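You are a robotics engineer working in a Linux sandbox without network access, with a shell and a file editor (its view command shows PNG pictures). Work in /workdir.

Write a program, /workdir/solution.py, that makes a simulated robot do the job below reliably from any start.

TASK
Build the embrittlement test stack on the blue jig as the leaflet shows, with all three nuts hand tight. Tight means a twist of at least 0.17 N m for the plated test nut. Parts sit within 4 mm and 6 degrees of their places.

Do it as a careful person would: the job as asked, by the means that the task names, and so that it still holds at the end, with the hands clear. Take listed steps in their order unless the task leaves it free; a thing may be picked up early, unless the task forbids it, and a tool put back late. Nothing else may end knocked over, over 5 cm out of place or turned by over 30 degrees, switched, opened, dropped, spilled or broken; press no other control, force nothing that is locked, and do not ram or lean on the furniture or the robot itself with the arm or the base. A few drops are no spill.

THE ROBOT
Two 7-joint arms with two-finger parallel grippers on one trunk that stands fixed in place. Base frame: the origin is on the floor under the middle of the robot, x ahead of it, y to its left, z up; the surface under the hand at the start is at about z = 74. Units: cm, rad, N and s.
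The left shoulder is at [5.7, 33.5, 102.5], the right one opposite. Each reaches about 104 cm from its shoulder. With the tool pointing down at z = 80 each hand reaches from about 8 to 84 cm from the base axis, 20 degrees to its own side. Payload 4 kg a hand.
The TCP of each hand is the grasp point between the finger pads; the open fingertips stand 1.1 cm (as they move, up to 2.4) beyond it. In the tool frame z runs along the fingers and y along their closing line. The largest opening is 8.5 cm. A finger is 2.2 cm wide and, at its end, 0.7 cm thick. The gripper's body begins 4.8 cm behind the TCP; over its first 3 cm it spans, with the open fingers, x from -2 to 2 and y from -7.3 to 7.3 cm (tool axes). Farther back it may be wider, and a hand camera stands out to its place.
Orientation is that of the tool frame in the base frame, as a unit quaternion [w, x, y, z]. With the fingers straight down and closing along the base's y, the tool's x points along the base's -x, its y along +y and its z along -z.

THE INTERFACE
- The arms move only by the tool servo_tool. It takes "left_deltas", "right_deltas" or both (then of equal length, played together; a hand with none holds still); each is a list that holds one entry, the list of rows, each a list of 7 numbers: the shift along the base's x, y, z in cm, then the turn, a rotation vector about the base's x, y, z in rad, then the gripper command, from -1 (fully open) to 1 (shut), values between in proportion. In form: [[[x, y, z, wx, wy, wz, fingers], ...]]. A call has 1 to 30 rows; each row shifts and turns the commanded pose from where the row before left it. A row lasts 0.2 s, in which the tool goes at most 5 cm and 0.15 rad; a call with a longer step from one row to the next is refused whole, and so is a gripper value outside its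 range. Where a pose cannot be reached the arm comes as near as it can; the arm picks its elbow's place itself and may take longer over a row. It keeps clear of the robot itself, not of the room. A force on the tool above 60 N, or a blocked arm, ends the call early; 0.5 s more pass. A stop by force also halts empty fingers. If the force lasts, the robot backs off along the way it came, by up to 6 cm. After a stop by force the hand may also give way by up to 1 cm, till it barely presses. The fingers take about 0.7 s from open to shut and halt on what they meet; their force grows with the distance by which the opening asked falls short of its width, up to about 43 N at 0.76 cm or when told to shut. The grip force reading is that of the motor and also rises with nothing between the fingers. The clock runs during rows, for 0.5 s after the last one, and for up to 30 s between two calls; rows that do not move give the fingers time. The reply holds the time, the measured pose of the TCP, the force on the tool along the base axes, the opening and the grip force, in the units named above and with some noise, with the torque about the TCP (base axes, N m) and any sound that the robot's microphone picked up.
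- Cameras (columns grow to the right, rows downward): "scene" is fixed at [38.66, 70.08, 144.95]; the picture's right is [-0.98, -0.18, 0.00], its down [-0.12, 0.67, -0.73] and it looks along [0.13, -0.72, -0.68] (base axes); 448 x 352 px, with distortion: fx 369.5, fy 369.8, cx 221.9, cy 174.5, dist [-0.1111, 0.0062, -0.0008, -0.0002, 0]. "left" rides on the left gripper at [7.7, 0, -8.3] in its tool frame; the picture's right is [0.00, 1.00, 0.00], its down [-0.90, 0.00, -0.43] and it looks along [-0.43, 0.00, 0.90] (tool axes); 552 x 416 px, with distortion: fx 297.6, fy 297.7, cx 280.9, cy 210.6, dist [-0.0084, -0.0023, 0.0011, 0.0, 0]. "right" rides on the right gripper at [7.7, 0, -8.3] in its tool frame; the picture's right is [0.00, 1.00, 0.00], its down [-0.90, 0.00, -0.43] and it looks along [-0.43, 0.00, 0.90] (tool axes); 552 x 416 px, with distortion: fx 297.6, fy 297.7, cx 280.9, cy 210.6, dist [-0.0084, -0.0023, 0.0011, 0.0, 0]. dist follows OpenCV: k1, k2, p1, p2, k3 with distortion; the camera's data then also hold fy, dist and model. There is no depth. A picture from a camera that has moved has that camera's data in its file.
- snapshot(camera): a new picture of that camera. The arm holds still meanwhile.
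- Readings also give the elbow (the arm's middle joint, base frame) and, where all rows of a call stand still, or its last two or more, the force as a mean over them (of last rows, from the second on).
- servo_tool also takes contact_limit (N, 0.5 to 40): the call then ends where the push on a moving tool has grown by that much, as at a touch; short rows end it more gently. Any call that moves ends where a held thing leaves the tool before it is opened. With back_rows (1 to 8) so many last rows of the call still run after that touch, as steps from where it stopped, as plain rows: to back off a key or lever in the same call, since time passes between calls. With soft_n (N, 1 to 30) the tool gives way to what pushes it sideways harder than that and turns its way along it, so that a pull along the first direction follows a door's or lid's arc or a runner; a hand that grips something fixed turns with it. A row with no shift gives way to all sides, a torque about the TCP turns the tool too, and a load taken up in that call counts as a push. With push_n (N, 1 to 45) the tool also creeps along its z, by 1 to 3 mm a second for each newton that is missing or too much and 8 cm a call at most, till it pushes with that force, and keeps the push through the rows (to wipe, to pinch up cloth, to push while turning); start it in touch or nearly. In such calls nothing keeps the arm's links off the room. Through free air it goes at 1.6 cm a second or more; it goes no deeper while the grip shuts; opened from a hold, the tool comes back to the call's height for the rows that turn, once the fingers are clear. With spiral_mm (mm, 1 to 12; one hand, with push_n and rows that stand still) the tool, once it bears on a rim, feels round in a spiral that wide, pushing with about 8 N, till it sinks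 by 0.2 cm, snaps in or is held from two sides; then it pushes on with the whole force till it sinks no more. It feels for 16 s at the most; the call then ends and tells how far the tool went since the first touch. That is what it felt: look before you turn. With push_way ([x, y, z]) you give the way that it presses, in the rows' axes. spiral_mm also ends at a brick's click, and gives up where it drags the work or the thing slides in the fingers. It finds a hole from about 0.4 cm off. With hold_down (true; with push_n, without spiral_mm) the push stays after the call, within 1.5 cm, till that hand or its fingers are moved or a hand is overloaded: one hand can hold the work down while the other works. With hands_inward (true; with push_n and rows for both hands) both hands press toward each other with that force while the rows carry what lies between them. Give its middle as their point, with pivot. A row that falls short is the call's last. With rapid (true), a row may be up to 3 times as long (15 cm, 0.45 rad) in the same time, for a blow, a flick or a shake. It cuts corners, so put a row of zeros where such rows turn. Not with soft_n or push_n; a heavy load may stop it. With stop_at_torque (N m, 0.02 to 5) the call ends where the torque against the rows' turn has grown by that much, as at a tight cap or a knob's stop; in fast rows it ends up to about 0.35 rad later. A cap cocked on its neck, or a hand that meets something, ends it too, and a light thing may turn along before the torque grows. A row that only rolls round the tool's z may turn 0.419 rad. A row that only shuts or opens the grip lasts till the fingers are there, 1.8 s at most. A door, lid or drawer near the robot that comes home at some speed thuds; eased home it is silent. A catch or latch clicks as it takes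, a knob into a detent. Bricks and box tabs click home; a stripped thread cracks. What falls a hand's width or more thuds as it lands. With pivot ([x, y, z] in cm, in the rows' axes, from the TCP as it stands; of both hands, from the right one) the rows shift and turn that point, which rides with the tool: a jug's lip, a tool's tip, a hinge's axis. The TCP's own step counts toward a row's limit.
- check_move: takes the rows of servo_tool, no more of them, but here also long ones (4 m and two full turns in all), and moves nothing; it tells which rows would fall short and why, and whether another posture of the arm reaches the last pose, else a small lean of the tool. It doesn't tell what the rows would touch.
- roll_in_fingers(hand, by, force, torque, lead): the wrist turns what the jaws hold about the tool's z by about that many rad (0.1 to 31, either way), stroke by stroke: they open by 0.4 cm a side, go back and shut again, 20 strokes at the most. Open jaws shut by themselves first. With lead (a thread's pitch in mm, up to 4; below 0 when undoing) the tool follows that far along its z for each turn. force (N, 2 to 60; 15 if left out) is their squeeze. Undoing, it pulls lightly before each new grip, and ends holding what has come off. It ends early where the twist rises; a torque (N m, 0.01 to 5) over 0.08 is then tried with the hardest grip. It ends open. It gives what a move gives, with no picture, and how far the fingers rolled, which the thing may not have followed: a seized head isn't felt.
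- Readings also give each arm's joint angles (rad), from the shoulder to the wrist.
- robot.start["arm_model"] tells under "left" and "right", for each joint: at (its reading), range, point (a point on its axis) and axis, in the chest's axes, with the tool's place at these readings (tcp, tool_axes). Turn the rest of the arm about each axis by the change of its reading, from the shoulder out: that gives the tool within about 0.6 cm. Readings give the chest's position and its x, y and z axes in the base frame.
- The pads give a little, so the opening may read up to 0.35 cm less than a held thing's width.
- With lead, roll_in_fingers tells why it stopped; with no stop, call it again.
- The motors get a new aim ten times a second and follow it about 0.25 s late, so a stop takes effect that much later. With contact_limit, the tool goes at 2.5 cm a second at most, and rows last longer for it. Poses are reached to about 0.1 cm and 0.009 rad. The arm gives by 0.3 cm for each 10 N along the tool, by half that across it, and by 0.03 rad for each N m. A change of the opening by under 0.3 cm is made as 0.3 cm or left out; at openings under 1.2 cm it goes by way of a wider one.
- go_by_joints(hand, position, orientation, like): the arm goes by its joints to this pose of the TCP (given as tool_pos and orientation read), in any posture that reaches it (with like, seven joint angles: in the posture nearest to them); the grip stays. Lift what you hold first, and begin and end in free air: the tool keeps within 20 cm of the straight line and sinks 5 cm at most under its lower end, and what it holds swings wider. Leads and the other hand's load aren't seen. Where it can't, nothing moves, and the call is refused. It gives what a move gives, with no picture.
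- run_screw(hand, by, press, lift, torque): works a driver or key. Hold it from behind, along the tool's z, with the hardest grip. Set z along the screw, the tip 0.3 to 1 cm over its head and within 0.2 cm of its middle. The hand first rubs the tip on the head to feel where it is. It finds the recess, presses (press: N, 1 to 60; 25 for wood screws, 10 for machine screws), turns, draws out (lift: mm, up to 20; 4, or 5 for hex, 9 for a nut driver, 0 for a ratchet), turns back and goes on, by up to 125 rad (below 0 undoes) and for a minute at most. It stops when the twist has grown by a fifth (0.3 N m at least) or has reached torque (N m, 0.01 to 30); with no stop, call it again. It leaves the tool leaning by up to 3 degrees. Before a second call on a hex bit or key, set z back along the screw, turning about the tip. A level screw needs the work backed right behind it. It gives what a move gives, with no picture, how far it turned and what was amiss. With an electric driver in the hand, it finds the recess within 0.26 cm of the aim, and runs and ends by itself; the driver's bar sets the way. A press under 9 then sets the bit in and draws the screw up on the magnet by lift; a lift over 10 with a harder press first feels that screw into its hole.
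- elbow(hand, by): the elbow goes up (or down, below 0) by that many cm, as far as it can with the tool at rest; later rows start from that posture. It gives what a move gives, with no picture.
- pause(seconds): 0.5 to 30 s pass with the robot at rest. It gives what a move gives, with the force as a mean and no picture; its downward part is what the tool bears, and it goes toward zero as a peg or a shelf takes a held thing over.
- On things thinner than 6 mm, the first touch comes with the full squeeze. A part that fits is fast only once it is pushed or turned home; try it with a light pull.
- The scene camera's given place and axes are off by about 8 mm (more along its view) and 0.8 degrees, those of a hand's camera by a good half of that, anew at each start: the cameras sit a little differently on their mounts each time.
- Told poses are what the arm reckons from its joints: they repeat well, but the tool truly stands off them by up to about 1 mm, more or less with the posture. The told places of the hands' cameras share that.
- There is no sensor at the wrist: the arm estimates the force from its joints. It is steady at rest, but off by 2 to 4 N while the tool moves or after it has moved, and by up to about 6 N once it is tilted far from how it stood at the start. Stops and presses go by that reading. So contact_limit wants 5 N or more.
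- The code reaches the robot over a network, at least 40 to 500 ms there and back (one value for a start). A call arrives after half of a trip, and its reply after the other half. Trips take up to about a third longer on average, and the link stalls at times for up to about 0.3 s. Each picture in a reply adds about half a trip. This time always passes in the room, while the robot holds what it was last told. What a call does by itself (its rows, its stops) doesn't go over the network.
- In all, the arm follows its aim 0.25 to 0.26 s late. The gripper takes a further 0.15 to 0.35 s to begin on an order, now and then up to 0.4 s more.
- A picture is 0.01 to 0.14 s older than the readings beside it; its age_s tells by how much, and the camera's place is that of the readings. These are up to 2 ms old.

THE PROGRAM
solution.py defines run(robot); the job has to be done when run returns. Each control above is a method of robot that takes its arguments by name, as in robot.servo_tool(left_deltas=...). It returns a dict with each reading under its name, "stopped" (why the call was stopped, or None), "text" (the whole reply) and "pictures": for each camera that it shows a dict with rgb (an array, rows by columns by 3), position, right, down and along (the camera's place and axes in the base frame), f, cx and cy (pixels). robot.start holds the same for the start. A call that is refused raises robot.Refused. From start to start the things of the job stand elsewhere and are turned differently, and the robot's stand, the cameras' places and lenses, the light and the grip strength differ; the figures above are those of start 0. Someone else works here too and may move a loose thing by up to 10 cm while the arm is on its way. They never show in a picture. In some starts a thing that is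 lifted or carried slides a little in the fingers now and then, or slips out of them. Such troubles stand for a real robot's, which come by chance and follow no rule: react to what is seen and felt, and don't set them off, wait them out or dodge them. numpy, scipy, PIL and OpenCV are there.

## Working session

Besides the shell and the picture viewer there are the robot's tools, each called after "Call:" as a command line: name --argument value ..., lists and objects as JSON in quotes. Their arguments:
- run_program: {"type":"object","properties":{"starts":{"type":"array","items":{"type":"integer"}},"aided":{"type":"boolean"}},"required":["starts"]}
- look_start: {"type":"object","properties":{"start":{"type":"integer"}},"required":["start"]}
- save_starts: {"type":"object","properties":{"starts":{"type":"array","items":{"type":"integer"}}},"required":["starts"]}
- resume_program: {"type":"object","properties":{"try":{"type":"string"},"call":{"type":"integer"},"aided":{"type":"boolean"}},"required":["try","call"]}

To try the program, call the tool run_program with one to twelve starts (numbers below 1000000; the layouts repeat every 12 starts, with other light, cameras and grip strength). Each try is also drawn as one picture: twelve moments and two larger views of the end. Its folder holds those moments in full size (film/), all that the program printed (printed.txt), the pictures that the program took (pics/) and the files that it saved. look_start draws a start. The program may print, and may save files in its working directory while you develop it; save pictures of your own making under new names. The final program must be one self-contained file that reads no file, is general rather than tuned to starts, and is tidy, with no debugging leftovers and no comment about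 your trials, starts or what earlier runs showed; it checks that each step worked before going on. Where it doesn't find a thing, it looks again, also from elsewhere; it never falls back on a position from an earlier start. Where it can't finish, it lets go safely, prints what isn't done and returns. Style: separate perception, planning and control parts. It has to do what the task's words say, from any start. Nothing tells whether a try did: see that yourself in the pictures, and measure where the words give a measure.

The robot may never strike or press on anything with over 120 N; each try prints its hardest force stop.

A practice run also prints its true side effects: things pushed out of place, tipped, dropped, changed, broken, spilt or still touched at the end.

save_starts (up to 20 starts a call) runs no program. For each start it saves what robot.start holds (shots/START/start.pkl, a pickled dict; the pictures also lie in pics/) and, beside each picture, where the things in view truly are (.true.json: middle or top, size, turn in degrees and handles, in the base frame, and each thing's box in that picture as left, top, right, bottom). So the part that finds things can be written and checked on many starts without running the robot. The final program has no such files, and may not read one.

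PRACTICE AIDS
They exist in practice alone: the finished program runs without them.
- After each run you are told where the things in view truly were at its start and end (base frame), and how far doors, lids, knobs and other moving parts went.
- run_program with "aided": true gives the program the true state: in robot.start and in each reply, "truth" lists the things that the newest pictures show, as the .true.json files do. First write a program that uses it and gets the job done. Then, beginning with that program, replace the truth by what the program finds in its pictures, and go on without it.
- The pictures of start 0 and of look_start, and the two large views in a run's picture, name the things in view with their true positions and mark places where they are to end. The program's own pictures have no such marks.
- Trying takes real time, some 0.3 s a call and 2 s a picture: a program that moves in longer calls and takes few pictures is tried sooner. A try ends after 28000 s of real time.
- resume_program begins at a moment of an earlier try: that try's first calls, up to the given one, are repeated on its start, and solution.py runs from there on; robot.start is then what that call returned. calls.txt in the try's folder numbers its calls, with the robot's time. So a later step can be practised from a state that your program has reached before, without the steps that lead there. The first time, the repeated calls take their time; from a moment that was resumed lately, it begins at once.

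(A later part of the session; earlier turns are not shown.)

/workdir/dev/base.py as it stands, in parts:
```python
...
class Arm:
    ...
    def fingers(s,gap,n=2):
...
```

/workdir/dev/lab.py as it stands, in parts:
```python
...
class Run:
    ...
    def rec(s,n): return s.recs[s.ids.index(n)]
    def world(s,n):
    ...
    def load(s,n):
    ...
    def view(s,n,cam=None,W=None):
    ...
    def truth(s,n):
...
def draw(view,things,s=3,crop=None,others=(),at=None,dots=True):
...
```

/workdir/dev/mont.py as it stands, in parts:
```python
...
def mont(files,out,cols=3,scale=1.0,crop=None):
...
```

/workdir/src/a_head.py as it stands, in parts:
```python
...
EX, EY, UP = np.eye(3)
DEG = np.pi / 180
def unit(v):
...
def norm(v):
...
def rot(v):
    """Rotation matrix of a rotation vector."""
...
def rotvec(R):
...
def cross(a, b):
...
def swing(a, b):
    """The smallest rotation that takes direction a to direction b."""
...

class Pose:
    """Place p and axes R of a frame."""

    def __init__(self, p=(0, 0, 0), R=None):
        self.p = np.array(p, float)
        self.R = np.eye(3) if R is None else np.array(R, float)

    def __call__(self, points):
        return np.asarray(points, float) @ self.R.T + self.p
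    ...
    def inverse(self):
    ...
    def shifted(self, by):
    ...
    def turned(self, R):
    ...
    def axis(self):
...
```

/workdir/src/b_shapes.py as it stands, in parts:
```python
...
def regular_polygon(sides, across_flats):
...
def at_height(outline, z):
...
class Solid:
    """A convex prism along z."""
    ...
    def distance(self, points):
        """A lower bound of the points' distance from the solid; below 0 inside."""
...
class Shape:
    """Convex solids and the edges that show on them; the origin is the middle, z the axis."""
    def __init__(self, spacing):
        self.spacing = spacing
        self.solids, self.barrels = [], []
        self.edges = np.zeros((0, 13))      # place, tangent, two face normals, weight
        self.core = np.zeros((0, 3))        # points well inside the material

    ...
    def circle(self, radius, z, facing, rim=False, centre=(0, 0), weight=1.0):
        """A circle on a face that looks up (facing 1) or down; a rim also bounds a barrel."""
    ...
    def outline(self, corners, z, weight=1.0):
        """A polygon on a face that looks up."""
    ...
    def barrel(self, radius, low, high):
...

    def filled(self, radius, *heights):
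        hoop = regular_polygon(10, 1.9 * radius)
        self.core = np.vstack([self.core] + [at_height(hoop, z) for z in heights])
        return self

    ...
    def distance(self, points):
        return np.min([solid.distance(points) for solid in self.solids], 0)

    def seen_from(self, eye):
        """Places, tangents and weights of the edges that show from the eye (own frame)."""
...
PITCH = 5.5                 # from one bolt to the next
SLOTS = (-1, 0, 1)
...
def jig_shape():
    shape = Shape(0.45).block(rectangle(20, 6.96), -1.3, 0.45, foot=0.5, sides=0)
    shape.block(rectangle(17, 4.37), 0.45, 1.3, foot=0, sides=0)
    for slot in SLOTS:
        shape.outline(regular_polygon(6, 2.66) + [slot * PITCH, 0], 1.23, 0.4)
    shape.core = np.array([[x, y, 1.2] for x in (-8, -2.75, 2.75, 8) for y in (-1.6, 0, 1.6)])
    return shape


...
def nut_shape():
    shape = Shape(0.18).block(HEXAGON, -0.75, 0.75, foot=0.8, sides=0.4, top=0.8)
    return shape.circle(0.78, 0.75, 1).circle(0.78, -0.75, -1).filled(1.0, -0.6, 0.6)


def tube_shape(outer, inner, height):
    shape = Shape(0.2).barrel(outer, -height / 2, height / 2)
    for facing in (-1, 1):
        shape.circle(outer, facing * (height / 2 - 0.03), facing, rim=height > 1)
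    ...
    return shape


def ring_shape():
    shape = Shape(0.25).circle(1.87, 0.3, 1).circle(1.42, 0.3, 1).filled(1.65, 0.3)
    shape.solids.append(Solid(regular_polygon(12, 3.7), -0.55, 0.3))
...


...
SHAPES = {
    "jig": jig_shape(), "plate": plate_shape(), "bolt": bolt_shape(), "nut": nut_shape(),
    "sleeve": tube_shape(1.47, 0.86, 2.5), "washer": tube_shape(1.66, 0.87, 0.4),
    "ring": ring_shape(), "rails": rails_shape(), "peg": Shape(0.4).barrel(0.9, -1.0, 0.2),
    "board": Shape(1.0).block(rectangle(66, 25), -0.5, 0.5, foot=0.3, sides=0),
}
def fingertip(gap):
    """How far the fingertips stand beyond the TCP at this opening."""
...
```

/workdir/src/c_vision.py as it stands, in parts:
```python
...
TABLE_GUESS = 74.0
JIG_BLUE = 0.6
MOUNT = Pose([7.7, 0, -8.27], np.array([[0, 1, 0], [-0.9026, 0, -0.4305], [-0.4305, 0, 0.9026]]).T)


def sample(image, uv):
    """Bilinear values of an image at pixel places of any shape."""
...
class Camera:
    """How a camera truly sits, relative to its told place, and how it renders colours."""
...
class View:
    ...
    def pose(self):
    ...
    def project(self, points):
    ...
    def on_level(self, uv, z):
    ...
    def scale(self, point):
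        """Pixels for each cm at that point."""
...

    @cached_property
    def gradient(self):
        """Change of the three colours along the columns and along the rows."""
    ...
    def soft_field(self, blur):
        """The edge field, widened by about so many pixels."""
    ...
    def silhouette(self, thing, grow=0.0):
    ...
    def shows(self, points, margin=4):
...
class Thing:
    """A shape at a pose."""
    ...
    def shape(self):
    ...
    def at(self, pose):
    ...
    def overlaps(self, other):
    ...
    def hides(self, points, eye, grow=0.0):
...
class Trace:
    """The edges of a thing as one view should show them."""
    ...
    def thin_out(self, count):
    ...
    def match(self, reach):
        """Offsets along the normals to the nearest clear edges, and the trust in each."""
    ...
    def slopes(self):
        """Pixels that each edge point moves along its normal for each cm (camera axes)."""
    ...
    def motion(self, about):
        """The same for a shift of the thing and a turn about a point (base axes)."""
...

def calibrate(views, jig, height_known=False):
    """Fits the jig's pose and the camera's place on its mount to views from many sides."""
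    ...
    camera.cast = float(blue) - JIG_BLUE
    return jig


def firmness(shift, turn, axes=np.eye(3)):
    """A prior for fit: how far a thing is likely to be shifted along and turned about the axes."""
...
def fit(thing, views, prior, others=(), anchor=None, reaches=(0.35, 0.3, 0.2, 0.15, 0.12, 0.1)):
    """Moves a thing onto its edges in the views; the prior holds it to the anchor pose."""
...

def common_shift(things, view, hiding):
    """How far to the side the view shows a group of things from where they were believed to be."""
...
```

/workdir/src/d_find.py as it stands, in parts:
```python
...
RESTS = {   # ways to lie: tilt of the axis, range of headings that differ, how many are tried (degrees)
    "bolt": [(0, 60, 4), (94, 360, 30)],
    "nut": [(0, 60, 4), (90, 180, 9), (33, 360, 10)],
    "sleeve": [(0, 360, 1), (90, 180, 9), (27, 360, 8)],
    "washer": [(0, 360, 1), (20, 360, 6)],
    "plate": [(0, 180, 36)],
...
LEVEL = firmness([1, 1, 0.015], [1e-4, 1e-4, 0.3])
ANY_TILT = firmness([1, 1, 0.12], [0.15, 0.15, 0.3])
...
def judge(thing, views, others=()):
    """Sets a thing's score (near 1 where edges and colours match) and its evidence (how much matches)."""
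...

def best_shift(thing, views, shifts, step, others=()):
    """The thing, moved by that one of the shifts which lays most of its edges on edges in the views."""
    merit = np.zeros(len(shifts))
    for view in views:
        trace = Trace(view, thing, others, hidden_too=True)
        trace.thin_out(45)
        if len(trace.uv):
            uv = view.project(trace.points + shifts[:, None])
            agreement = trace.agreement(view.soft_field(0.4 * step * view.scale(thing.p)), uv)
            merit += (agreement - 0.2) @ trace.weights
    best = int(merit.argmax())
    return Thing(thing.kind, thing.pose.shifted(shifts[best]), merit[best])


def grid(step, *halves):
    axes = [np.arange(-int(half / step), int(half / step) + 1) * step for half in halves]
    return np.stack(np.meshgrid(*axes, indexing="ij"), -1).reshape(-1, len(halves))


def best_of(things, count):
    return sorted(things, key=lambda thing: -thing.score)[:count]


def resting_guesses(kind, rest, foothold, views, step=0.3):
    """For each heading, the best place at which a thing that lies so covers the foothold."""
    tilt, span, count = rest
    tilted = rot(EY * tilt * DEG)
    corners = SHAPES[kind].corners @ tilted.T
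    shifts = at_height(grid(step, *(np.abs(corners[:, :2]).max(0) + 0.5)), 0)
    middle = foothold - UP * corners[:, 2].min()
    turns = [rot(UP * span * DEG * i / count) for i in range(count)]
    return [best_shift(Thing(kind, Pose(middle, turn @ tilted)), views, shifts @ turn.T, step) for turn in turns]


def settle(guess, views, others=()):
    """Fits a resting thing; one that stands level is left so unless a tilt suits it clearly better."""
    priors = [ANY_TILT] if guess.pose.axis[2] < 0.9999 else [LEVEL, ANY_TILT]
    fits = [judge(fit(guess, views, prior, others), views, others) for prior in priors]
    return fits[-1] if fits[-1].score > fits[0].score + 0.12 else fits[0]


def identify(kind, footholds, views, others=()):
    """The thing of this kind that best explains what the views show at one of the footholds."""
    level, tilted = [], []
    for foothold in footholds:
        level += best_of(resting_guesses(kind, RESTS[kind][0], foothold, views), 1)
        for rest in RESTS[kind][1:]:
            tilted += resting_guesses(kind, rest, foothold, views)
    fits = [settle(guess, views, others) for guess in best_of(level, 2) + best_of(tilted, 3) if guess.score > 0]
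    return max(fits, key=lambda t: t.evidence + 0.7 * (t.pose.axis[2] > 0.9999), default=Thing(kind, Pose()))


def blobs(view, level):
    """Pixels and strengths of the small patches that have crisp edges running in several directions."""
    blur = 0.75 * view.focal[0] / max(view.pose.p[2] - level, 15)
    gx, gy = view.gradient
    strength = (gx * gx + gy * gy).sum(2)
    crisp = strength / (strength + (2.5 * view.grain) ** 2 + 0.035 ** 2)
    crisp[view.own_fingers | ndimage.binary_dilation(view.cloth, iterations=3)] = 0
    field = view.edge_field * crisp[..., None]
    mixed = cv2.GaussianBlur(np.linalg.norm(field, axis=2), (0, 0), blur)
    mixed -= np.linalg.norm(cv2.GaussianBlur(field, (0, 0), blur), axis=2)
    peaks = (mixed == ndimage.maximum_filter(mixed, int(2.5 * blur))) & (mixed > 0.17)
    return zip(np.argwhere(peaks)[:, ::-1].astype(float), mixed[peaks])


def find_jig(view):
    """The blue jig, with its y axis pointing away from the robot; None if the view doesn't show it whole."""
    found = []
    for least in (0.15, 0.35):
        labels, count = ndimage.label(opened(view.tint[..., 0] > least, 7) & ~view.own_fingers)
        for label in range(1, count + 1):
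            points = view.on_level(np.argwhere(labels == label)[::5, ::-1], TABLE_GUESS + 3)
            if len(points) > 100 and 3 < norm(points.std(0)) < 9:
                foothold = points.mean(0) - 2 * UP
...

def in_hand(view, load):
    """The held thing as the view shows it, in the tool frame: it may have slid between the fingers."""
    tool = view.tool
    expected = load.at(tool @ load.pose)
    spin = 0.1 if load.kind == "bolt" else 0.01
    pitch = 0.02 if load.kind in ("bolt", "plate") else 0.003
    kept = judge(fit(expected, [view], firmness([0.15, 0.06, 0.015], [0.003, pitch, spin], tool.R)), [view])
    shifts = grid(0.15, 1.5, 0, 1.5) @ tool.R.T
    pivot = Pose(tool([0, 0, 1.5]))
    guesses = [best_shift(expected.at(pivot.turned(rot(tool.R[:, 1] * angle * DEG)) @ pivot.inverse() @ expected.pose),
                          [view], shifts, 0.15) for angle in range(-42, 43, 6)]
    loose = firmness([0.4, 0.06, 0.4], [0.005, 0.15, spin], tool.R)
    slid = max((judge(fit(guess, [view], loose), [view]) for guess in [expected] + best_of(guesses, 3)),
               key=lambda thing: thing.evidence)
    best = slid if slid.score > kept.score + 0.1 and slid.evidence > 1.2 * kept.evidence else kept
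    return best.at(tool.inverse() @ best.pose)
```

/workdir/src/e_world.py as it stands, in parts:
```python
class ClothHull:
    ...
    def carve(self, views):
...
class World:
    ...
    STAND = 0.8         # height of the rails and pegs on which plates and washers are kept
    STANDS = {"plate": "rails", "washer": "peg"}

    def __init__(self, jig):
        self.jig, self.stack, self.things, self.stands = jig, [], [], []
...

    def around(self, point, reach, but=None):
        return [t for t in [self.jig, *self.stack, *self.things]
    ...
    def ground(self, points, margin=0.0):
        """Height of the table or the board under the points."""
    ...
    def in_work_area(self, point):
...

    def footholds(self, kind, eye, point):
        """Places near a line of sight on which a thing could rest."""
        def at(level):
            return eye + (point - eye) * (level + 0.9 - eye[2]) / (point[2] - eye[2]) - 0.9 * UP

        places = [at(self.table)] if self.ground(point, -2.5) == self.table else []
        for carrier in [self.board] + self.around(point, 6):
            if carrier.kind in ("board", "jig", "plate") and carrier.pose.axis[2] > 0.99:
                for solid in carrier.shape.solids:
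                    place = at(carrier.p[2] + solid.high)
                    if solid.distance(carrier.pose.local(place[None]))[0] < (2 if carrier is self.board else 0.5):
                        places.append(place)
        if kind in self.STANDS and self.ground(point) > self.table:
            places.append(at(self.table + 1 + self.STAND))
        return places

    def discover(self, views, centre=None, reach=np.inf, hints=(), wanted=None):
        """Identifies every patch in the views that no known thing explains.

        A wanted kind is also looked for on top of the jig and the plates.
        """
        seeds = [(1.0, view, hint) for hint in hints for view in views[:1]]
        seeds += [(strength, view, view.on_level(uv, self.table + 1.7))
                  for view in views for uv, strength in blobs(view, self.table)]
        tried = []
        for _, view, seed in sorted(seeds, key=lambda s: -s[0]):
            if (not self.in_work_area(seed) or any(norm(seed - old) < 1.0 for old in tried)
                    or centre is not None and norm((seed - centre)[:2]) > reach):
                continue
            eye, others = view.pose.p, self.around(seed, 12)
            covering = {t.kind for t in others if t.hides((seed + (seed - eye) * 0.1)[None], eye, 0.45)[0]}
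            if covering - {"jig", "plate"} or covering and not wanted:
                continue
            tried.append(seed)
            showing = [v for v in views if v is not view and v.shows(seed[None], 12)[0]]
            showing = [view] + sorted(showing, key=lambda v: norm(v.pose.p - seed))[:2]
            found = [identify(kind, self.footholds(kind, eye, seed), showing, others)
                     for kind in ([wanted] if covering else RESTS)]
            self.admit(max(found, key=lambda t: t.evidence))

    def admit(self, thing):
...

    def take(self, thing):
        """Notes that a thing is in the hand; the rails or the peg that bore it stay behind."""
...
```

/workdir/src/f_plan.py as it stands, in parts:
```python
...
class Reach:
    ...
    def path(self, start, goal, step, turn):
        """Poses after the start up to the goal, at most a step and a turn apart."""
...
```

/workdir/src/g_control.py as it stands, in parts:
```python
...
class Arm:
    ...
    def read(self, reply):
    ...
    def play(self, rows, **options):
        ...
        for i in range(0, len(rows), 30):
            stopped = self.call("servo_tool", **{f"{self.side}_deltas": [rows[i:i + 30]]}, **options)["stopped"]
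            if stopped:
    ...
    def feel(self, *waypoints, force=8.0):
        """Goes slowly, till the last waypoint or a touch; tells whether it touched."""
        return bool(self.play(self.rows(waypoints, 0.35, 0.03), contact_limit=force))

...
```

```bash
cd /workdir; f(){ grep -v "  found\|calibrate\|go_by\|find_jig" runs/012_start$1/log.txt | sed 's/servo_tool //; s/contact_limit/cl/' | cut -c1-200; }; f 15 | grep -B16 "slipped" | head -9;  f 17 | sed -n 5,30p | grep "examine\|grasp\|seated\|insert" | head -9; cat > dev/t13.py <<'EOF'
from lab import *
ims=[]
R=Run('012_start15')
for n in (108,115):
    v=R.view(n); l=R.load(n); e=l.at(v.tool@l.pose); g=in_hand(v,l); g=g.at(v.tool@g.pose); ims.append(draw(v,[g],3,55))
for n in (123,125):
    v=R.view(n); ims.append(draw(v,[],1.5,110,at=np.array([61.2,-7.1,77])).copy() if 0 else cv2.resize(draw(v,[],3,110,at=np.array([61.2,-7.1,77])),(330,330),interpolation=cv2.INTER_AREA))
R=Run('012_start21')
p=np.array([52.5,20.7,76.8]); k=0
for n in R.ids:
    if n>148 and k<4:
        v=R.view(n)
        if v.shows(p[None],50)[0] and not R.load(n): ims.append(draw(v,[],3,55,at=p)); k+=1
mont(ims,'/workdir/v/a.png',4)
EOF
cd dev; python3 t13.py
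```

```text
[94  215  442] seated [94] True d [-0.02  0.02  0.1 ] tilt 0.5 s1.18
[94  215  442] confirm True err[-0.04  0.01 -0.03] tilt 0 yaw -29.0
[98  222  454] examine [78.97 33.42 77.72] () [96, 98] ['bolt[79.   33.48 77.72] t0 y-10 s0.77 e4.7 err[-0.1  -0.02  0.02] tilt 0 yaw 29.0']
[99  222  456] grasp left bolt[79.   33.48 77.72] t0 y-10 s0.77 e4.7 tcp [78.73 33.29 81.46] lean 15 spin 40 open 3.4 w 1.6 slack 6.8 seat
[103  235  465]     {'cl': 8.0} [78.84, 33.38, 81.44] gap 3.44 F [1.1, -0.3, 1.6]  
[105  238  470] picked gap 1.55 load [ 0.66 -0.    3.65] err[ 0.02  0.05 -0.02] tilt 0 yaw 29.0
[108  243  477] in_hand 108 d [-0.07  0.   -0.  ] rot [0.01 0.88 0.08] s0.67 err[0.08 0.05 0.02] tilt 0 yaw 10.0
[108  243  477] present seat [54.47 -5.49 80.47] lean 15
[108  243  477] shift [-0.02 -0.01  0.  ] err[-0.06 -0.   -0.03] tilt 0 yaw -90.0
[59  153  422] examine [78.53 40.19 77.74] () [57, 59] ['bolt[78.51 40.52 77.74] t0 y45 s0.67 e3.1 err[0.61 0.02 0.04] tilt 0 yaw -132.0']
[60  153  425] grasp left bolt[78.51 40.52 77.74] t0 y45 s0.67 e3.1 tcp [78.28 40.28 81.47] lean 15 spin 44 open 3.4 w 1.6 slack 6.1 seat
[73  196  502] insert False off [-0.71  0.86  1.81] err[ 0.66 -0.93 -1.91] tilt 4 yaw -146.0
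[79  220  557] insert True off [-0.46  0.82 -0.07] err[ 0.56 -0.73 -0.11] tilt 0 yaw -150.0
[83  226  564] seated [83] False d [-0.02  0.03 -0.12] tilt 0.1 s0.41
[85  230  568] seated [85] False d [ 0.   -0.   -0.37] tilt 0.1 s0.25
[87  234  571] seated [87] False d [-0.    0.01 -0.38] tilt 0.1 s0.29
[92  241  582] examine [51.12  7.99 77.74] () [90, 92] ['bolt[51.43  8.83 77.74] t0 y47 s0.66 e3.2 err[0.53 0.23 0.04] tilt 0 yaw -72.0']
[93  241  584] grasp left bolt[51.43  8.83 77.74] t0 y47 s0.66 e3.2 tcp [51.43  8.83 81.51] lean 0 spin 60 open 3.4 w 1.6 slack 20.7 seat
```

View /workdir/v/a.png

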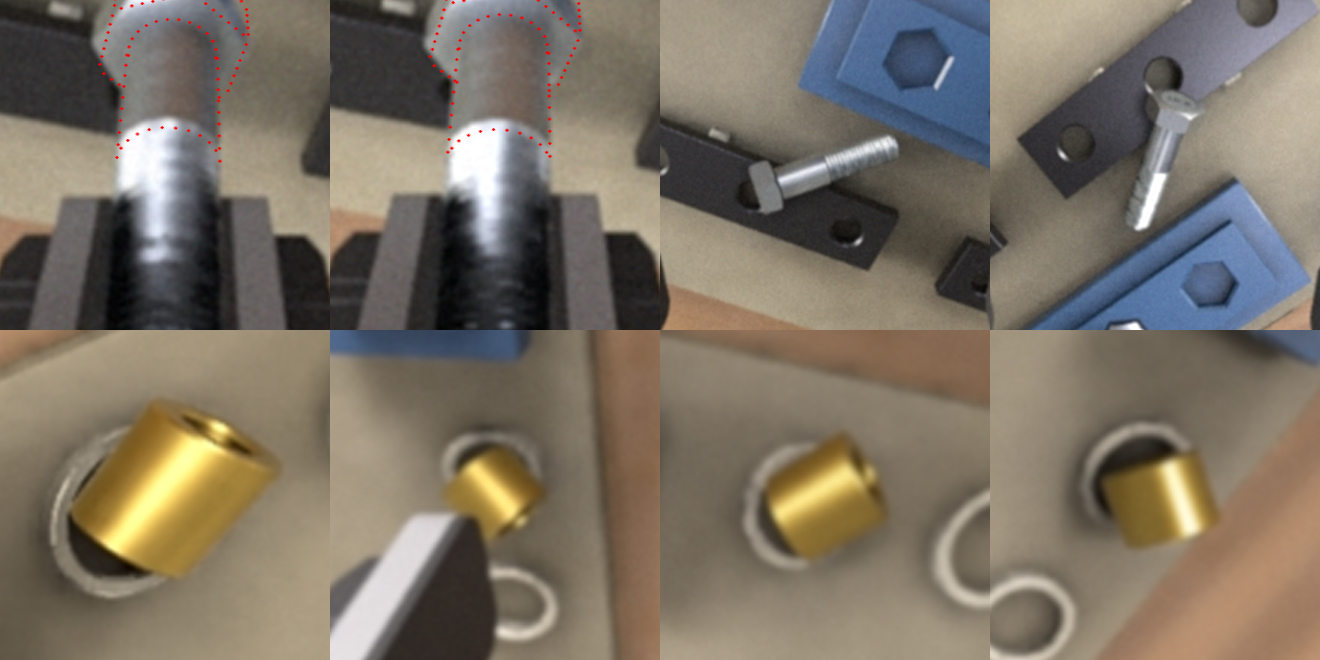

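```bash
cd /workdir; python3 - <<'EOF'
import re
s=open('src/b_shapes.py').read()
s=s.replace("shape.outline(regular_polygon(6, 2.66) + [slot * PITCH, 0], 1.23, 0.4)","shape.outline(regular_polygon(6, 2.66) + [slot * PITCH, 0], 1.27, 0.6).drilled(1.4, slot * PITCH)")
s=s.replace("self.solids, self.barrels = [], []","self.solids, self.barrels, self.holes = [], [], []")
s=s.replace("""    def filled(self, radius, *heights):""","""    def drilled(self, radius, x=0.0):
        self.holes.append((radius, x))
        return self

    def filled(self, radius, *heights):""")
s=s.replace("""        return np.min([solid.distance(points) for solid in self.solids], 0)

    def seen_from""","""        outside = np.min([solid.distance(points) for solid in self.solids], 0)
        return np.max([outside] + [radius - np.hypot(points[:, 0] - x, points[:, 1]) for radius, x in self.holes], 0)

    def seen_from""")
s=s.replace("""    for slot in SLOTS:
        for facing in (-1, 1):
            shape.circle(0.92""","""    for slot in SLOTS:
        shape.drilled(0.92, slot * PITCH)
        for facing in (-1, 1):
            shape.circle(0.92""")
s=s.replace("circle(0.78, -0.75, -1).filled(1.0, -0.6, 0.6)","circle(0.78, -0.75, -1).drilled(0.8).filled(1.0, -0.6, 0.6)")
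s=s.replace("Shape(0.2).barrel(outer, -height / 2, height / 2)","Shape(0.2).barrel(outer, -height / 2, height / 2).drilled(inner)")
s=s.replace("circle(1.42, 0.3, 1).filled(1.65, 0.3)","circle(1.42, 0.3, 1).drilled(1.5).filled(1.65, 0.3)")
open('src/b_shapes.py','w').write(s)

s=open('src/c_vision.py').read()
a=s.index("def calibrate("); b=s.index("def firmness(")
s=s[:a]+s[b:]
s=s.replace("def common_shift(",'''def best_shift(thing, views, shifts, step, others=()):
    """The thing, moved by that one of the shifts which lays most of its edges on edges in the views."""
    merit = np.zeros(len(shifts))
    for view in views:
        trace = Trace(view, thing, others, hidden_too=True)
        trace.thin_out(45 if thing.shape.radius < 10 else 120)
        if len(trace.uv):
            uv = view.project(trace.points + shifts[:, None])
            agreement = trace.agreement(view.soft_field(0.4 * step * view.scale(thing.p)), uv)
            merit += (agreement - 0.2) @ trace.weights
    best = int(merit.argmax())
    return Thing(thing.kind, thing.pose.shifted(shifts[best]), merit[best])


def calibrate(views, jig, height_known=False):
    """Fits the jig's pose and the camera's place on its mount to views from many sides.

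    The first rounds go by where each view alone shows the jig, the later ones by single edges.
    """
    camera, shifts = views[0].camera, grid(0.2, 2, 2, 0)
    alone = [fit(best_shift(jig, [view], shifts, 0.2), [view], firmness([1, 1, 0.5], [0.01, 0.01, 0.05]))
             for view in views]
    in_camera = [view.pose.inverse() @ seen.pose for view, seen in zip(views, alone)]
    height = jig.p[2]
    stiffness = np.r_[1e-2, 1e-2, 1e8 if height_known else 10, 1e7, 1e7, 1, [1 / 0.4 ** 2] * 3, [1 / 0.008 ** 2] * 3,
                      ([1 / 0.03 ** 2] * 3 + [1 / 0.0007 ** 2] * 3) * len(views)]
    for rough, reach in [(True, reach) for reach in (40, 20, 10, 5, 3)] + [(False, reach) for reach in (3, 2.5, 2, 1.5, 1.5)]:
        normal = np.diag(stiffness)
        pull = np.zeros(len(stiffness))
        pull[2:5] = stiffness[2:5] * np.r_[height - jig.p[2], np.cross(jig.pose.axis, UP)[:2]]
        pull[6:12] = -stiffness[6:12] * np.r_[camera.error.p, rotvec(camera.error.R)]
        for i, view in enumerate(views):
            trace = Trace(view, jig)
            if rough:
                uv = view.project((view.pose @ in_camera[i])(jig.pose.local(trace.points)))
                offsets = np.sum((uv - trace.uv) * trace.normals, 1)
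                trust = trace.weights / (1 + (offsets / (0.35 * reach)) ** 2)
            else:
                offsets, trust = trace.match(reach)
            slope, local = trace.slopes()
            rows = np.zeros((len(offsets), len(stiffness)))
            rows[:, :6] = trace.motion(jig.p)
            rows[:, 6:12] = rows[:, 12 + 6 * i:18 + 6 * i] = -np.c_[slope, np.cross(local, slope)]
            normal += rows.T @ (rows * trust[:, None])
            pull += rows.T @ (offsets * trust)
        step = np.linalg.solve(normal, pull)
        jig = jig.at(jig.pose.turned(rot(step[3:6])).shifted(step[:3]))
        camera.error = camera.error @ Pose(step[6:9], rot(step[9:12]))
    blue = np.median([sample(view.tint, view.project(jig.pose(jig.shape.core)))[:, 0] for view in views])
    camera.cast = float(blue) - JIG_BLUE
    return judge(jig, views)


def common_shift(''')
open('src/c_vision.py','w').write(s)
s=open('src/d_find.py').read()
a=s.index("def best_shift("); b=s.index("def best_of(")
grid=s[s.index("def grid("):b]
s=s[:a]+s[b:]
open('src/d_find.py','w').write(s)
s=open('src/a_head.py').read()
s=s.replace("class Pose:",grid.replace("def grid(step, *halves):\n","def grid(step, *halves):\n    \"\"\"Points a step apart that fill a box about the origin.\"\"\"\n")+"class Pose:")
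open('src/a_head.py','w').write(s)
EOF
cat > dev/t12.py <<'EOF'
from lab import *
ims=[]
for name in sorted(os.path.basename(p) for p in glob.glob('/workdir/runs/01[12]_*')):
    R=Run(name); T=[t for t in R.truth(R.ids[3]) if t.kind=='jig'][0]
    J=R.world(R.ids[1]).jig; out=name
    for sl in (slice(1,6),slice(11,16)):
        cam=Camera(); vs=[R.view(n,cam) for n in R.ids[sl]]
        for v in vs: v.known=None
        j=calibrate(vs,J); out+=' | %s'%(j.p-T.p)
        j=calibrate(vs,j.at(Pose(np.r_[j.p[:2],76.3],j.pose.R)),True); out+=' %s y%.2f s%.2f cz%.2f'%((j.p-T.p)[:2],j.pose.yaw/DEG+90,j.score,cam.error.p[2])
    print(out)
    if name[-2:] in('12','17'): ims+=[draw(v,[j],3,70,at=j.pose([5,0,1])) for v in vs[1:4]]
mont(ims,'/workdir/v/a.png',3)
EOF
cd dev; python3 t12.py
```

```text
011_start4 | [-0.1  -0.07 -0.01] [-0.1  -0.07] y0.11 s1.34 cz0.04 | [ 0.   -0.03  0.05] [ 0.   -0.03] y-0.14 s1.36 cz-0.07
012_start12 | [ 0.08  0.07 -0.29] [0.05 0.07] y-0.02 s1.30 cz-0.28 | [-0.07 -0.15 -0.57] [-0.02 -0.03] y0.33 s1.34 cz-1.22
012_start13 | [-0.03 -0.07 -0.39] [-0.04 -0.06] y0.17 s1.30 cz-0.49 | [-0.1   0.04 -0.65] [-0.1   0.03] y-0.19 s1.32 cz-1.17
012_start15 | [-0.04 -0.01 -0.11] [-0.04 -0.01] y0.02 s1.25 cz0.01 | [-0.03  0.   -0.28] [-0.03  0.  ] y0.19 s1.34 cz-0.27
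012_start17 | [-0.   -0.09 -0.33] [-0.   -0.09] y-0.10 s1.34 cz-0.52 | [ 0.01 -0.04 -0.23] [ 0.   -0.04] y0.11 s1.32 cz-0.72
012_start21 | [-0.03 -0.02 -0.15] [-0.03 -0.02] y-0.28 s1.36 cz0.02 | [-0.06  0.02 -0.17] [-0.06  0.02] y0.49 s1.33 cz-0.01
012_start22 | [-0.05 -0.01 -0.31] [-0.07 -0.  ] y0.05 s1.29 cz-0.26 | [-0.07  0.06 -0.09] [-0.07  0.06] y-0.22 s1.22 cz0.45
```

View /workdir/v/a.png

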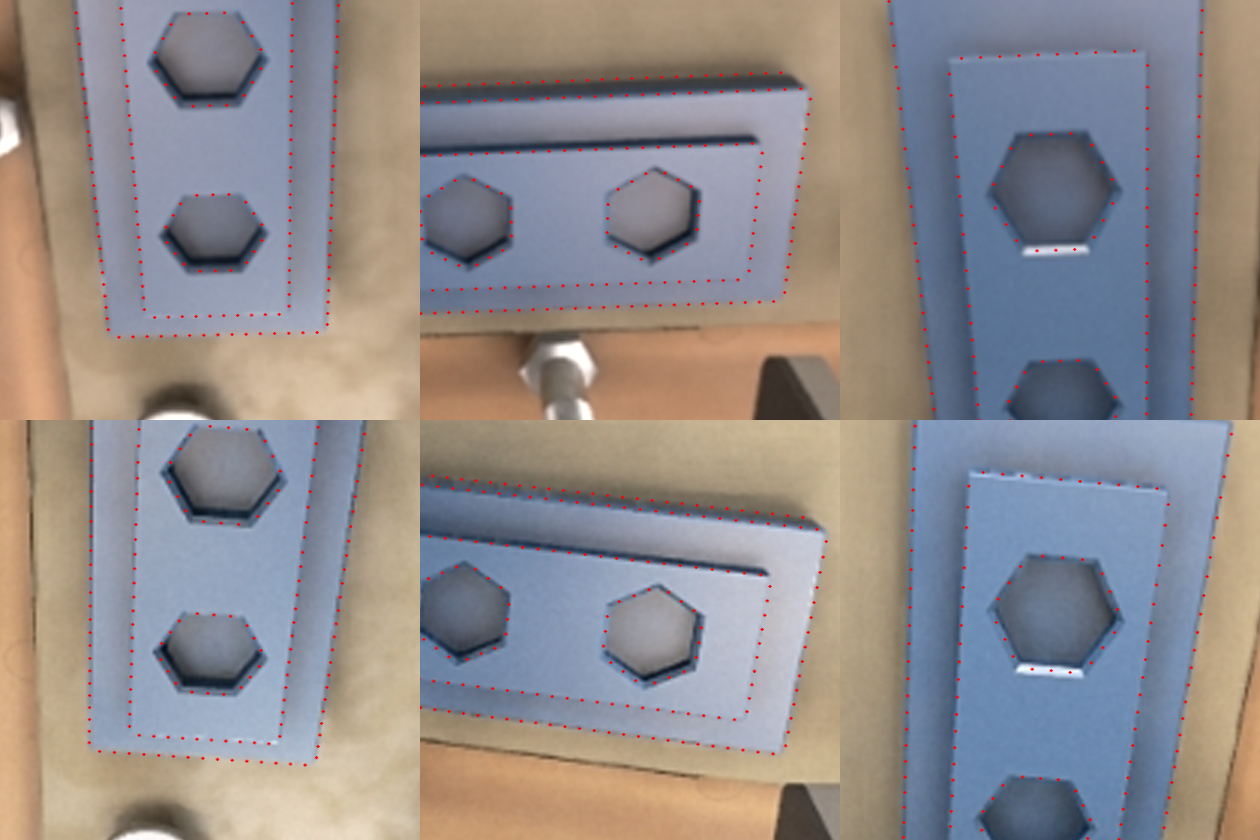

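```bash
cd /workdir; cat > dev/recal.py <<'EOF'
from lab import *
def recal(R):
    J=R.world(R.ids[1]).jig; cams={}
    for sl in (slice(1,6),slice(11,16)):
        cam=Camera(); vs=[R.view(n,cam) for n in R.ids[sl]]
        for v in vs: v.known=None
        j=calibrate(vs,J); j=calibrate(vs,j.at(Pose(np.r_[j.p[:2],76.3],j.pose.R)),True); cams[R.rec(R.ids[sl][0])['side']]=cam; cam.jig=j
    return cams
EOF
cat > dev/t14.py <<'EOF'
from recal import *
ims=[]
for name,k in (('012_start12',12),('012_start13',12),('012_start21',12),('012_start22',12)):
    R=Run(name); cams=recal(R); n=R.ids[k]; cam=cams['right']; print(name,cam.error.p,rotvec(cam.error.R)/DEG,R.rec(n)['picture']['f'])
    v=R.view(n,cam); im=cv2.resize(v.rgb[...,::-1],None,fx=2,fy=2,interpolation=cv2.INTER_CUBIC)
    for c,col in ((cam,(0,0,255)),(Camera(),(0,255,0))):
        v=R.view(n,c); z=fingertip(v.gap); y=v.gap/2
        for s in (-1,1):
            P=v.tool([[1.1,s*y,z-3.7],[1.1,s*y,z],[-1.1,s*y,z],[-1.1,s*y,z-3.7]])
            cv2.polylines(im,[np.int32((v.project(P)+.5)*2)],False,col,1)
    ims.append(im[440:760,240:880])
mont(ims,'/workdir/v/a.png',2)
EOF
cd dev; python3 t14.py
```

```text
012_start12 [-0.07  0.48 -1.22] [-0.05  0.24  0.05] 297.6
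012_start13 [-0.45 -0.16 -1.17] [-0.07 -0.24 -0.03] 297.6
012_start21 [ 0.34  0.25 -0.01] [-0.1  -0.11 -0.18] 297.6
012_start22 [0.08 0.25 0.45] [0.05 0.49 0.12] 297.6
```

View /workdir/v/a.png

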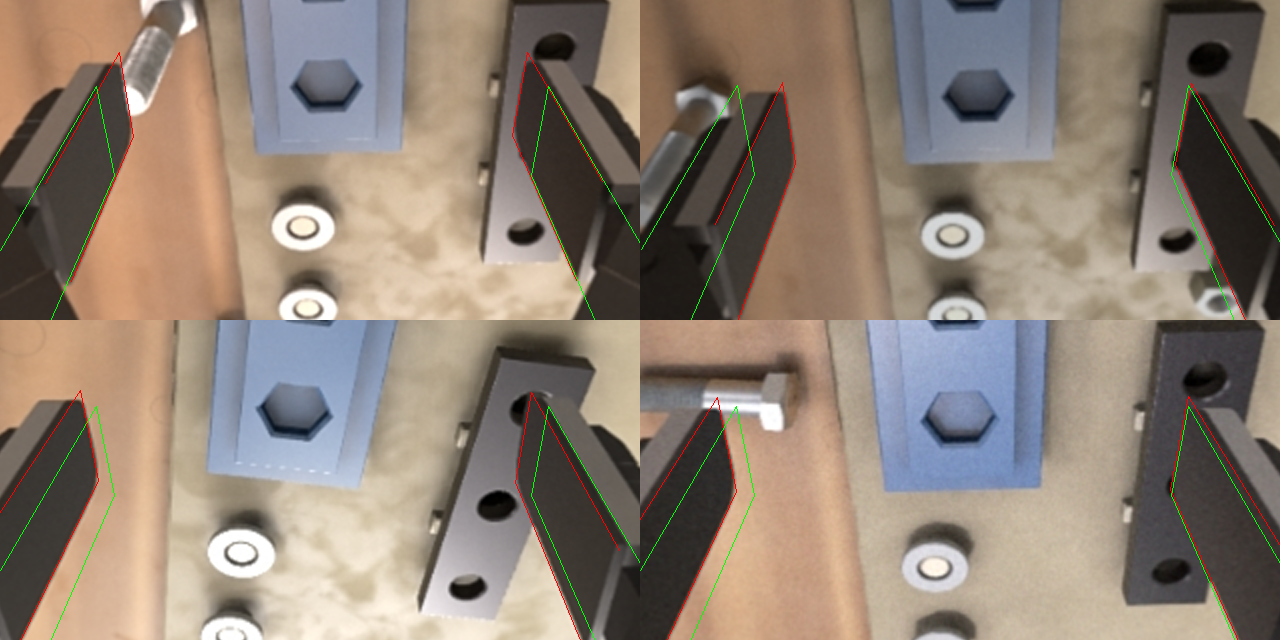

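```bash
cd /workdir; python3 - <<'EOF'
s=open('src/c_vision.py').read()
s=s.replace("""    stiffness = np.r_[1e-2, 1e-2, 1e8 if height_known else 10, 1e7, 1e7, 1, [1 / 0.4 ** 2] * 3, [1 / 0.008 ** 2] * 3,
                      ([1 / 0.03 ** 2] * 3 + [1 / 0.0007 ** 2] * 3) * len(views)]
    for rough, reach in [(True, reach) for reach in (40, 20, 10, 5, 3)] + [(False, reach) for reach in (3, 2.5, 2, 1.5, 1.5)]:
""","""    spread = np.r_[10, 10, 1e-4 if height_known else 0.4, 3e-4, 3e-4, 1,        # the jig
                   0.4, 0.4, 0.8, [0.008] * 3,                                  # the camera on its mount
                   ([0.03] * 3 + [0.0007] * 3) * len(views)]                    # the arm at each view
    stiffness = 1 / spread ** 2
    for rough, reach in zip([True] * 5 + [False] * 5, (40, 20, 10, 5, 3, 3, 2.5, 2, 1.5, 1.5)):
""")
s=s.replace("    return judge(jig, views)\n","    return jig\n")
s=s.replace('''    @cached_property
    def own_fingers(self):''','''    def explained(self, things):
        """The pixels whose edges belong to these things; the flat faces of matt ones are left free."""
        mask = np.zeros(self.rgb.shape[:2], np.uint8)
        for thing in things:
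            if thing.kind not in CARRIERS:
                mask |= self.silhouette(thing, 0.35)
                continue
            top = thing.shape.solids[-1].high
            holes = [(thing.pose([x, 0, top]), radius) for radius, x in thing.shape.holes if thing.kind != "ring"]
            for point, radius in holes + [(point, 0) for point in Trace(self, thing, hidden_too=True).points]:
                if self.pose.local(point)[2] > 5:
                    centre = np.int32(np.round(self.project(point)))
                    cv2.circle(mask, centre, round((radius + 0.3) * self.scale(point)), 1, -1)
        return mask > 0

    @cached_property
    def own_fingers(self):''')
s=s.replace("JIG_BLUE = 0.6\n","JIG_BLUE = 0.6\nCARRIERS = (\"jig\", \"plate\", \"ring\", \"rails\", \"peg\")     # what a fallen part may lie on\n")
open('src/c_vision.py','w').write(s)

s=open('src/d_find.py').read()
a=s.index("def settle("); b=s.index("def blobs(")
s=s[:a]+'''def settle(guess, views, others=()):
    """Fits a resting thing; one that stands level is left so unless a tilt suits it clearly better."""
    priors = [ANY_TILT] if guess.pose.axis[2] < 0.9999 else [LEVEL, ANY_TILT]
    fits = [judge(fit(guess, views, prior, others), views, others) for prior in priors]
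    return fits[-1] if fits[-1].score > fits[0].score + 0.12 else fits[0]


def merit(thing):
    """What speaks for a fit; standing level is the likelier way to lie."""
    return thing.evidence + 0.7 * (thing.pose.axis[2] > 0.9999)


def spins(thing):
    """A thing, and if it has a hexagon, the same turned about its axis by each 15 degrees."""
    angles = range(0, 60, 15) if thing.kind in ("bolt", "nut") else [0]
    return [thing.at(thing.pose @ Pose(R=rot(UP * angle * DEG))) for angle in angles]


def refit(thing, views, others=()):
    return max((settle(turned, views, others) for turned in spins(thing)), key=merit)


def identify(kind, footholds, views, others=()):
    """The resting thing of this kind that best explains what the views show at one of the footholds."""
    level, tilted = [], []
    for foothold in footholds:
        level += best_of(resting_guesses(kind, RESTS[kind][0], foothold, views), 1)
        for rest in RESTS[kind][1:]:
            tilted += resting_guesses(kind, rest, foothold, views)
    fits = [settle(guess, views, others) for guess in best_of(level, 2) + best_of(tilted, 3) if guess.score > 0]
    return max(fits, key=merit, default=Thing(kind, Pose()))


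@lru_cache
def tumbles(kind):
    """Turns that cover the ways in which a fallen thing can lie."""
    if kind == "plate":
        angles = itertools.product(range(0, 180, 6), (0, -14, 14, -28, 28), (0, -30, 30))
        return [rot(UP * yaw * DEG) @ rot(EY * pitch * DEG) @ rot(EX * roll * DEG) for yaw, pitch, roll in angles]
    turns = []
    for tilt in np.arange(0, 140 if kind == "bolt" else 91, 15) * DEG:
        count = max(1, round((28 if kind == "bolt" else 20) * np.sin(tilt)))
        turns += [rot(UP * 2 * np.pi * i / count) @ rot(EY * tilt) @ rot(UP * spin * DEG)
                  for i in range(count) for spin in ((0, 20, 40) if kind == "nut" else (0,))]
    return turns


def identify_fallen(kind, seed, views, others=()):
    """Things of this kind, at any slant and up to 3 cm nearer or farther, that cover the seed in the first view."""
    eye, step = views[0].pose.p, 0.45 if kind == "plate" else 0.3
    across = swing(UP, unit(eye - seed))[:, :2]
    offsets = grid(step, *[SHAPES[kind].radius + 0.5] * 2)
    guesses = []
    for turn in tumbles(kind):
        outline = cv2.convexHull(np.float32(SHAPES[kind].corners @ turn.T @ across))[:, 0].astype(float)
        covering = Solid(outline, -1, 1).distance(at_height(-offsets, 0)) < 0.4
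        guesses.append(best_shift(Thing(kind, Pose(seed, turn)), views[:1], offsets[covering] @ across.T, step))
    slides = grid(0.3, 0.35, 0.35, 3.1)
    guesses = [best_shift(guess, views, slides @ swing(UP, unit(eye - guess.p)).T, 0.3, others)
               for guess in best_of(guesses, 70)]
    free = firmness([1, 1, 1], [0.3, 0.3, 0.3])
    return [judge(fit(fit(guess, views, free, others), views, free, others), views, others) for guess in best_of(guesses, 6)]


'''+s[b:]
s=s.replace('''def blobs(view, level):
    """Pixels and strengths of the small patches that have crisp edges running in several directions."""''','''def blobs(view, level, known):
    """Pixels and strengths of the small patches with crisp, unexplained edges running in several directions."""''')
s=s.replace("crisp[view.own_fingers | ndimage.binary_dilation(view.cloth, iterations=3)] = 0","crisp[view.own_fingers | view.explained(known) | ndimage.binary_dilation(view.cloth, iterations=3)] = 0")
a=s.index("def in_hand(")
s=s[:a]+'''def in_hand(view, load):
    """The held thing as the view shows it, in the tool frame: it may have slid between the fingers."""
    def best_fit(guesses, prior):
        return max((judge(fit(guess, [view], prior), [view]) for guess in guesses), key=lambda thing: thing.evidence)

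    def turned(thing):
        return spins(thing) if thing.kind == "bolt" else [thing]

    tool = view.tool
    expected = load.at(tool @ load.pose)
    spin = 0.15 if load.kind == "bolt" else 0.01
    pitch = 0.02 if load.kind in ("bolt", "plate") else 0.003
    kept = best_fit(turned(expected), firmness([0.15, 0.06, 0.015], [0.003, pitch, spin], tool.R))
    pivot = Pose(tool([0, 0, 1.5]))
    swung = [pivot.turned(rot(tool.R[:, 1] * angle * DEG)) @ pivot.inverse() @ kept.pose for angle in range(-42, 43, 6)]
    guesses = [best_shift(kept.at(pose), [view], grid(0.15, 1.5, 0, 1.5) @ tool.R.T, 0.15) for pose in swung]
    loose = firmness([0.4, 0.06, 0.4], [0.005, 0.15, spin], tool.R)
    slid = best_fit(turned(best_fit([kept] + best_of(guesses, 3), loose)), loose)
    best = slid if slid.score > kept.score + 0.1 and slid.evidence > 1.2 * kept.evidence else kept
    return best.at(tool.inverse() @ best.pose)


'''
open('src/d_find.py','w').write(s)

s=open('src/e_world.py').read()
s=s.replace('''    STANDS = {"plate": "rails", "washer": "peg"}
''','''    STANDS = {"plate": "rails", "washer": "peg"}
    COUNTS = {"bolt": 3, "plate": 2, "sleeve": 3, "washer": 3, "nut": 3}
''')
s=s.replace('''    def around(self, point''','''    def misses(self, kind):
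        """Whether the place of a part of this kind is in doubt."""
        sure = [t for t in self.things if t.score > 0.8] + self.stack
        return sum(t.kind == kind for t in sure) < self.COUNTS[kind]

    def around(self, point''')
a=s.index("    def footholds("); b=s.index("    def take(")
s=s[:a]+'''    def footholds(self, kind, eye, point):
        """Places near a line of sight on which a thing could rest."""
        def at(level):
            return eye + (point - eye) * (level + 0.9 - eye[2]) / (point[2] - eye[2]) - 0.9 * UP

        levels = [self.table] if self.ground(point, -2.5) == self.table else []
        if self.ground(point, 2.0) > self.table:
            levels += [self.table + 1] + [self.table + 1 + self.STAND] * (kind in self.STANDS)
        return [at(level) for level in levels]

    def seeds(self, views, centre, reach, hints=(), see_through=()):
        """The patches that no known thing explains, the clearest first, each with the views that show it."""
        known = [self.jig, *self.stack, *self.things, *self.stands]
        seeds = [(1.0, views[0], hint) for hint in hints]
        seeds += [(strength, view, view.on_level(uv, self.table + 1.7))
                  for view in views for uv, strength in blobs(view, self.table, known)]
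        tried = []
        for _, view, seed in sorted(seeds, key=lambda s: -s[0]):
            eye = view.pose.p
            if (not self.in_work_area(seed) or any(norm(seed - old) < 1.0 for old in tried)
                    or centre is not None and norm((seed - centre)[:2]) > reach
                    or any(t.hides((seed + (seed - eye) * 0.1)[None], eye, 0.45)[0]
                           for t in self.around(seed, 12) if t.kind not in see_through)):
                continue
            tried.append(seed)
            showing = [v for v in views if v is not view and v.shows(seed[None], 12)[0]]
            yield seed, [view] + sorted(showing, key=lambda v: norm(v.pose.p - seed))[:2]

    def discover(self, views, centre=None, reach=np.inf, hints=()):
        """Identifies the things that stand or lie on the table and the board."""
        for seed, showing in self.seeds(views, centre, reach, hints):
            others, eye = self.around(seed, 12), showing[0].pose.p
            best = max((identify(kind, self.footholds(kind, eye, seed), showing, others) for kind in RESTS), key=merit)
            if best.score > 0.5:
                self.admit(refit(best, showing, others))

    def find_fallen(self, kind, views, centre=None, reach=np.inf):
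        """Looks for a missing part in any attitude, also on top of other things."""
        doubted = [t for t in self.things if t.score <= 0.8]
        self.things = [t for t in self.things if t not in doubted]
        for seed, showing in itertools.islice(self.seeds(views, centre, reach, see_through=CARRIERS), 4 + 3 * len(views)):
            if not self.misses(kind):
                break
            eye = showing[0].pose.p
            for level in (2.8, 7.5) if len(showing) > 1 else ():
                point = eye + (seed - eye) * (self.table + level - eye[2]) / (seed[2] - eye[2])
                if level < 5 or self.jig.shape.distance(self.jig.pose.local(point * [[1, 1, 0]] + self.jig.p[2] * UP))[0] < 2:
                    others = self.around(point, 12)
                    for thing in identify_fallen(kind, point, showing, others):
                        if thing.score > 0.7 and self.is_borne(thing):
                            self.admit(refit(thing, showing, others))
        for thing in doubted:
            self.admit(thing)

    def is_borne(self, thing):
        """Whether a thing touches what could bear it, without being sunk into it."""
        skin = thing.skin
        above_ground = np.min(skin[:, 2] - self.ground(skin, -0.3))
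        gaps = [t.shape.distance(t.pose.local(skin)).min() for t in self.around(thing.p, 8) + self.stands]
        on_cloth = np.any(np.linalg.norm(self.hull.points - thing.p, axis=1) < 3)
        return above_ground > -0.35 and (min([above_ground] + gaps) < 0.45 or on_cloth)

    def admit(self, thing):
        """Adds a well supported thing, unless a better supported one is in its place."""
        if thing.score < 0.6 or thing.evidence < 1.5 or not self.in_work_area(thing.p):
            return
        rivals = [t for t in self.around(thing.p, thing.shape.radius) if t.overlaps(thing) or thing.overlaps(t)
                  or norm(t.p - thing.p) < 0.9 and (t.kind == "ring") == (thing.kind == "ring") and t in self.things]
        if all(t in self.things and merit(thing) > merit(t) for t in rivals):
            self.things = [t for t in self.things if t not in rivals] + [thing]

    def review(self, views, centre, reach, wanted):
        """Brings what is known around a place up to date: things may have been moved, or been mistaken."""
        self.hull.carve(views)
        doubted = []
        for thing in [t for t in self.things if norm((t.p - centre)[:2]) < reach]:
            others, central = self.around(thing.p, 10, thing), norm(thing.p - centre) < 1
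            if central or all(Trace(view, thing, others).share > 0.5 for view in views):
                self.things.remove(thing)
                thing = refit(thing, views, others)
                (doubted if thing.score < (0.9 if central else 0.8) else self.things).append(thing)
        self.discover(views, centre, reach, [thing.p for thing in doubted])
        for thing in doubted:
            self.admit(thing)
        if self.misses(wanted):
            self.find_fallen(wanted, views, centre, reach)

'''+s[b:]
open('src/e_world.py','w').write(s)
EOF
cat > dev/t15.py <<'EOF'
from recal import *
import time
ims=[]
def case(name,ids,kind,centre,reach):
    R=Run(name); cams=recal(R); W=R.world(ids[0]); W.things=[t for t in W.things if not(t.kind==kind and norm(t.p-centre)<reach)]
    vs=[R.view(n,cams[R.rec(n)['side']],W) for n in ids]; t0=time.time()
    W.review(vs,np.array(centre),reach,kind); print(name,ids,'%.1fs'%(time.time()-t0))
    for t in W.loose(kind): print('   ',th(t))
    print('    truth',[(t.p,t.tilt,t.yawdeg) for t in R.truth(ids[-1]) if t.kind==kind])
    ts=[t for t in W.loose(kind) if norm(t.p-centre)<reach]
    if ts: ims.extend(draw(v,ts[:1],2,70) for v in vs[:2])
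case('012_start15',(119,121),'bolt',[53.81,-5.68,74.97],17)
case('012_start15',(96,98),'bolt',[78.97,33.42,77.72],12)
case('012_start17',(57,59),'bolt',[78.,40.4,77.72],12)
R=Run('012_start21'); print([ (n,R.rec(n)['side']) for n in R.ids if n>180][:8])
case('012_start21',[n for n in R.ids if n>148 and not R.load(n) and R.view(n).shows(np.array([[52.5,20.7,76.8]]),60)[0]][1:3],'sleeve',[52.5,20.7,76.8],12)
mont(ims,'/workdir/v/a.png',4)
R=Run('012_start15'); cams=recal(R)
for n in (108,115):
    v=R.view(n,cams['left']); l=R.load(n); g=in_hand(v,l); print(th(g.at(v.tool@g.pose)),[(t.p,t.tilt,t.yawdeg) for t in R.truth(n) if t.kind=='bolt' and t.p[2]>85])
EOF
cd dev; python3 t15.py
```

```text
012_start15 (119, 121) 5.1s
    bolt[61.21 -7.05 76.98] t110 y127 s0.96 e9.8
    truth [(array([54.5,  5.5, 80.5]), 0, -147.0), (array([61.2, -7.1, 77. ]), 110, -134.0), (array([54.5,  0. , 80.5]), 0, -29.0)]
012_start15 (96, 98) 2.1s
    bolt[79.02 33.47 77.73] t0 y30 s1.09 e9.5
    truth [(array([54.5,  5.5, 80.5]), 0, -147.0), (array([79.1, 33.5, 77.7]), 0, 29.0), (array([54.5,  0. , 80.5]), 0, -29.0)]
012_start17 (57, 59) 1.3s
    bolt[77.94 40.48 77.73] t0 y106 s1.11 e9.4
    bolt[69.99 43.78 74.94] t95 y91 s0.93 e7.1
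    bolt[51.12  7.99 77.74] t0 y50 s0.85 e5.8
    truth [(array([50.9,  8.6, 77.7]), 0, -72.0), (array([70.2, 44. , 75.3]), 88, -2.0), (array([77.9, 40.5, 77.7]), 0, -132.0)]
[(184, 'left'), (190, 'left'), (192, 'left'), (197, 'right'), (204, 'right'), (210, 'right'), (213, 'left'), (215, 'left')]
012_start21 [213, 215] 4.2s
    truth [(array([54.5, -0.6, 80. ]), 0, 66.0), (array([52.5, 20.7, 76.8]), 68, 74.0), (array([54.6,  5. , 80. ]), 0, 25.0)]
bolt[54.55 -5.46 89.62] t2 y4 s0.90 e0.0 [(array([54.5, -5.5, 89.6]), 0, 10.0)]
bolt[54.2  -5.53 89.79] t2 y15 s1.06 e0.0 [(array([54.3, -5.5, 89.6]), 1, 17.0)]
```

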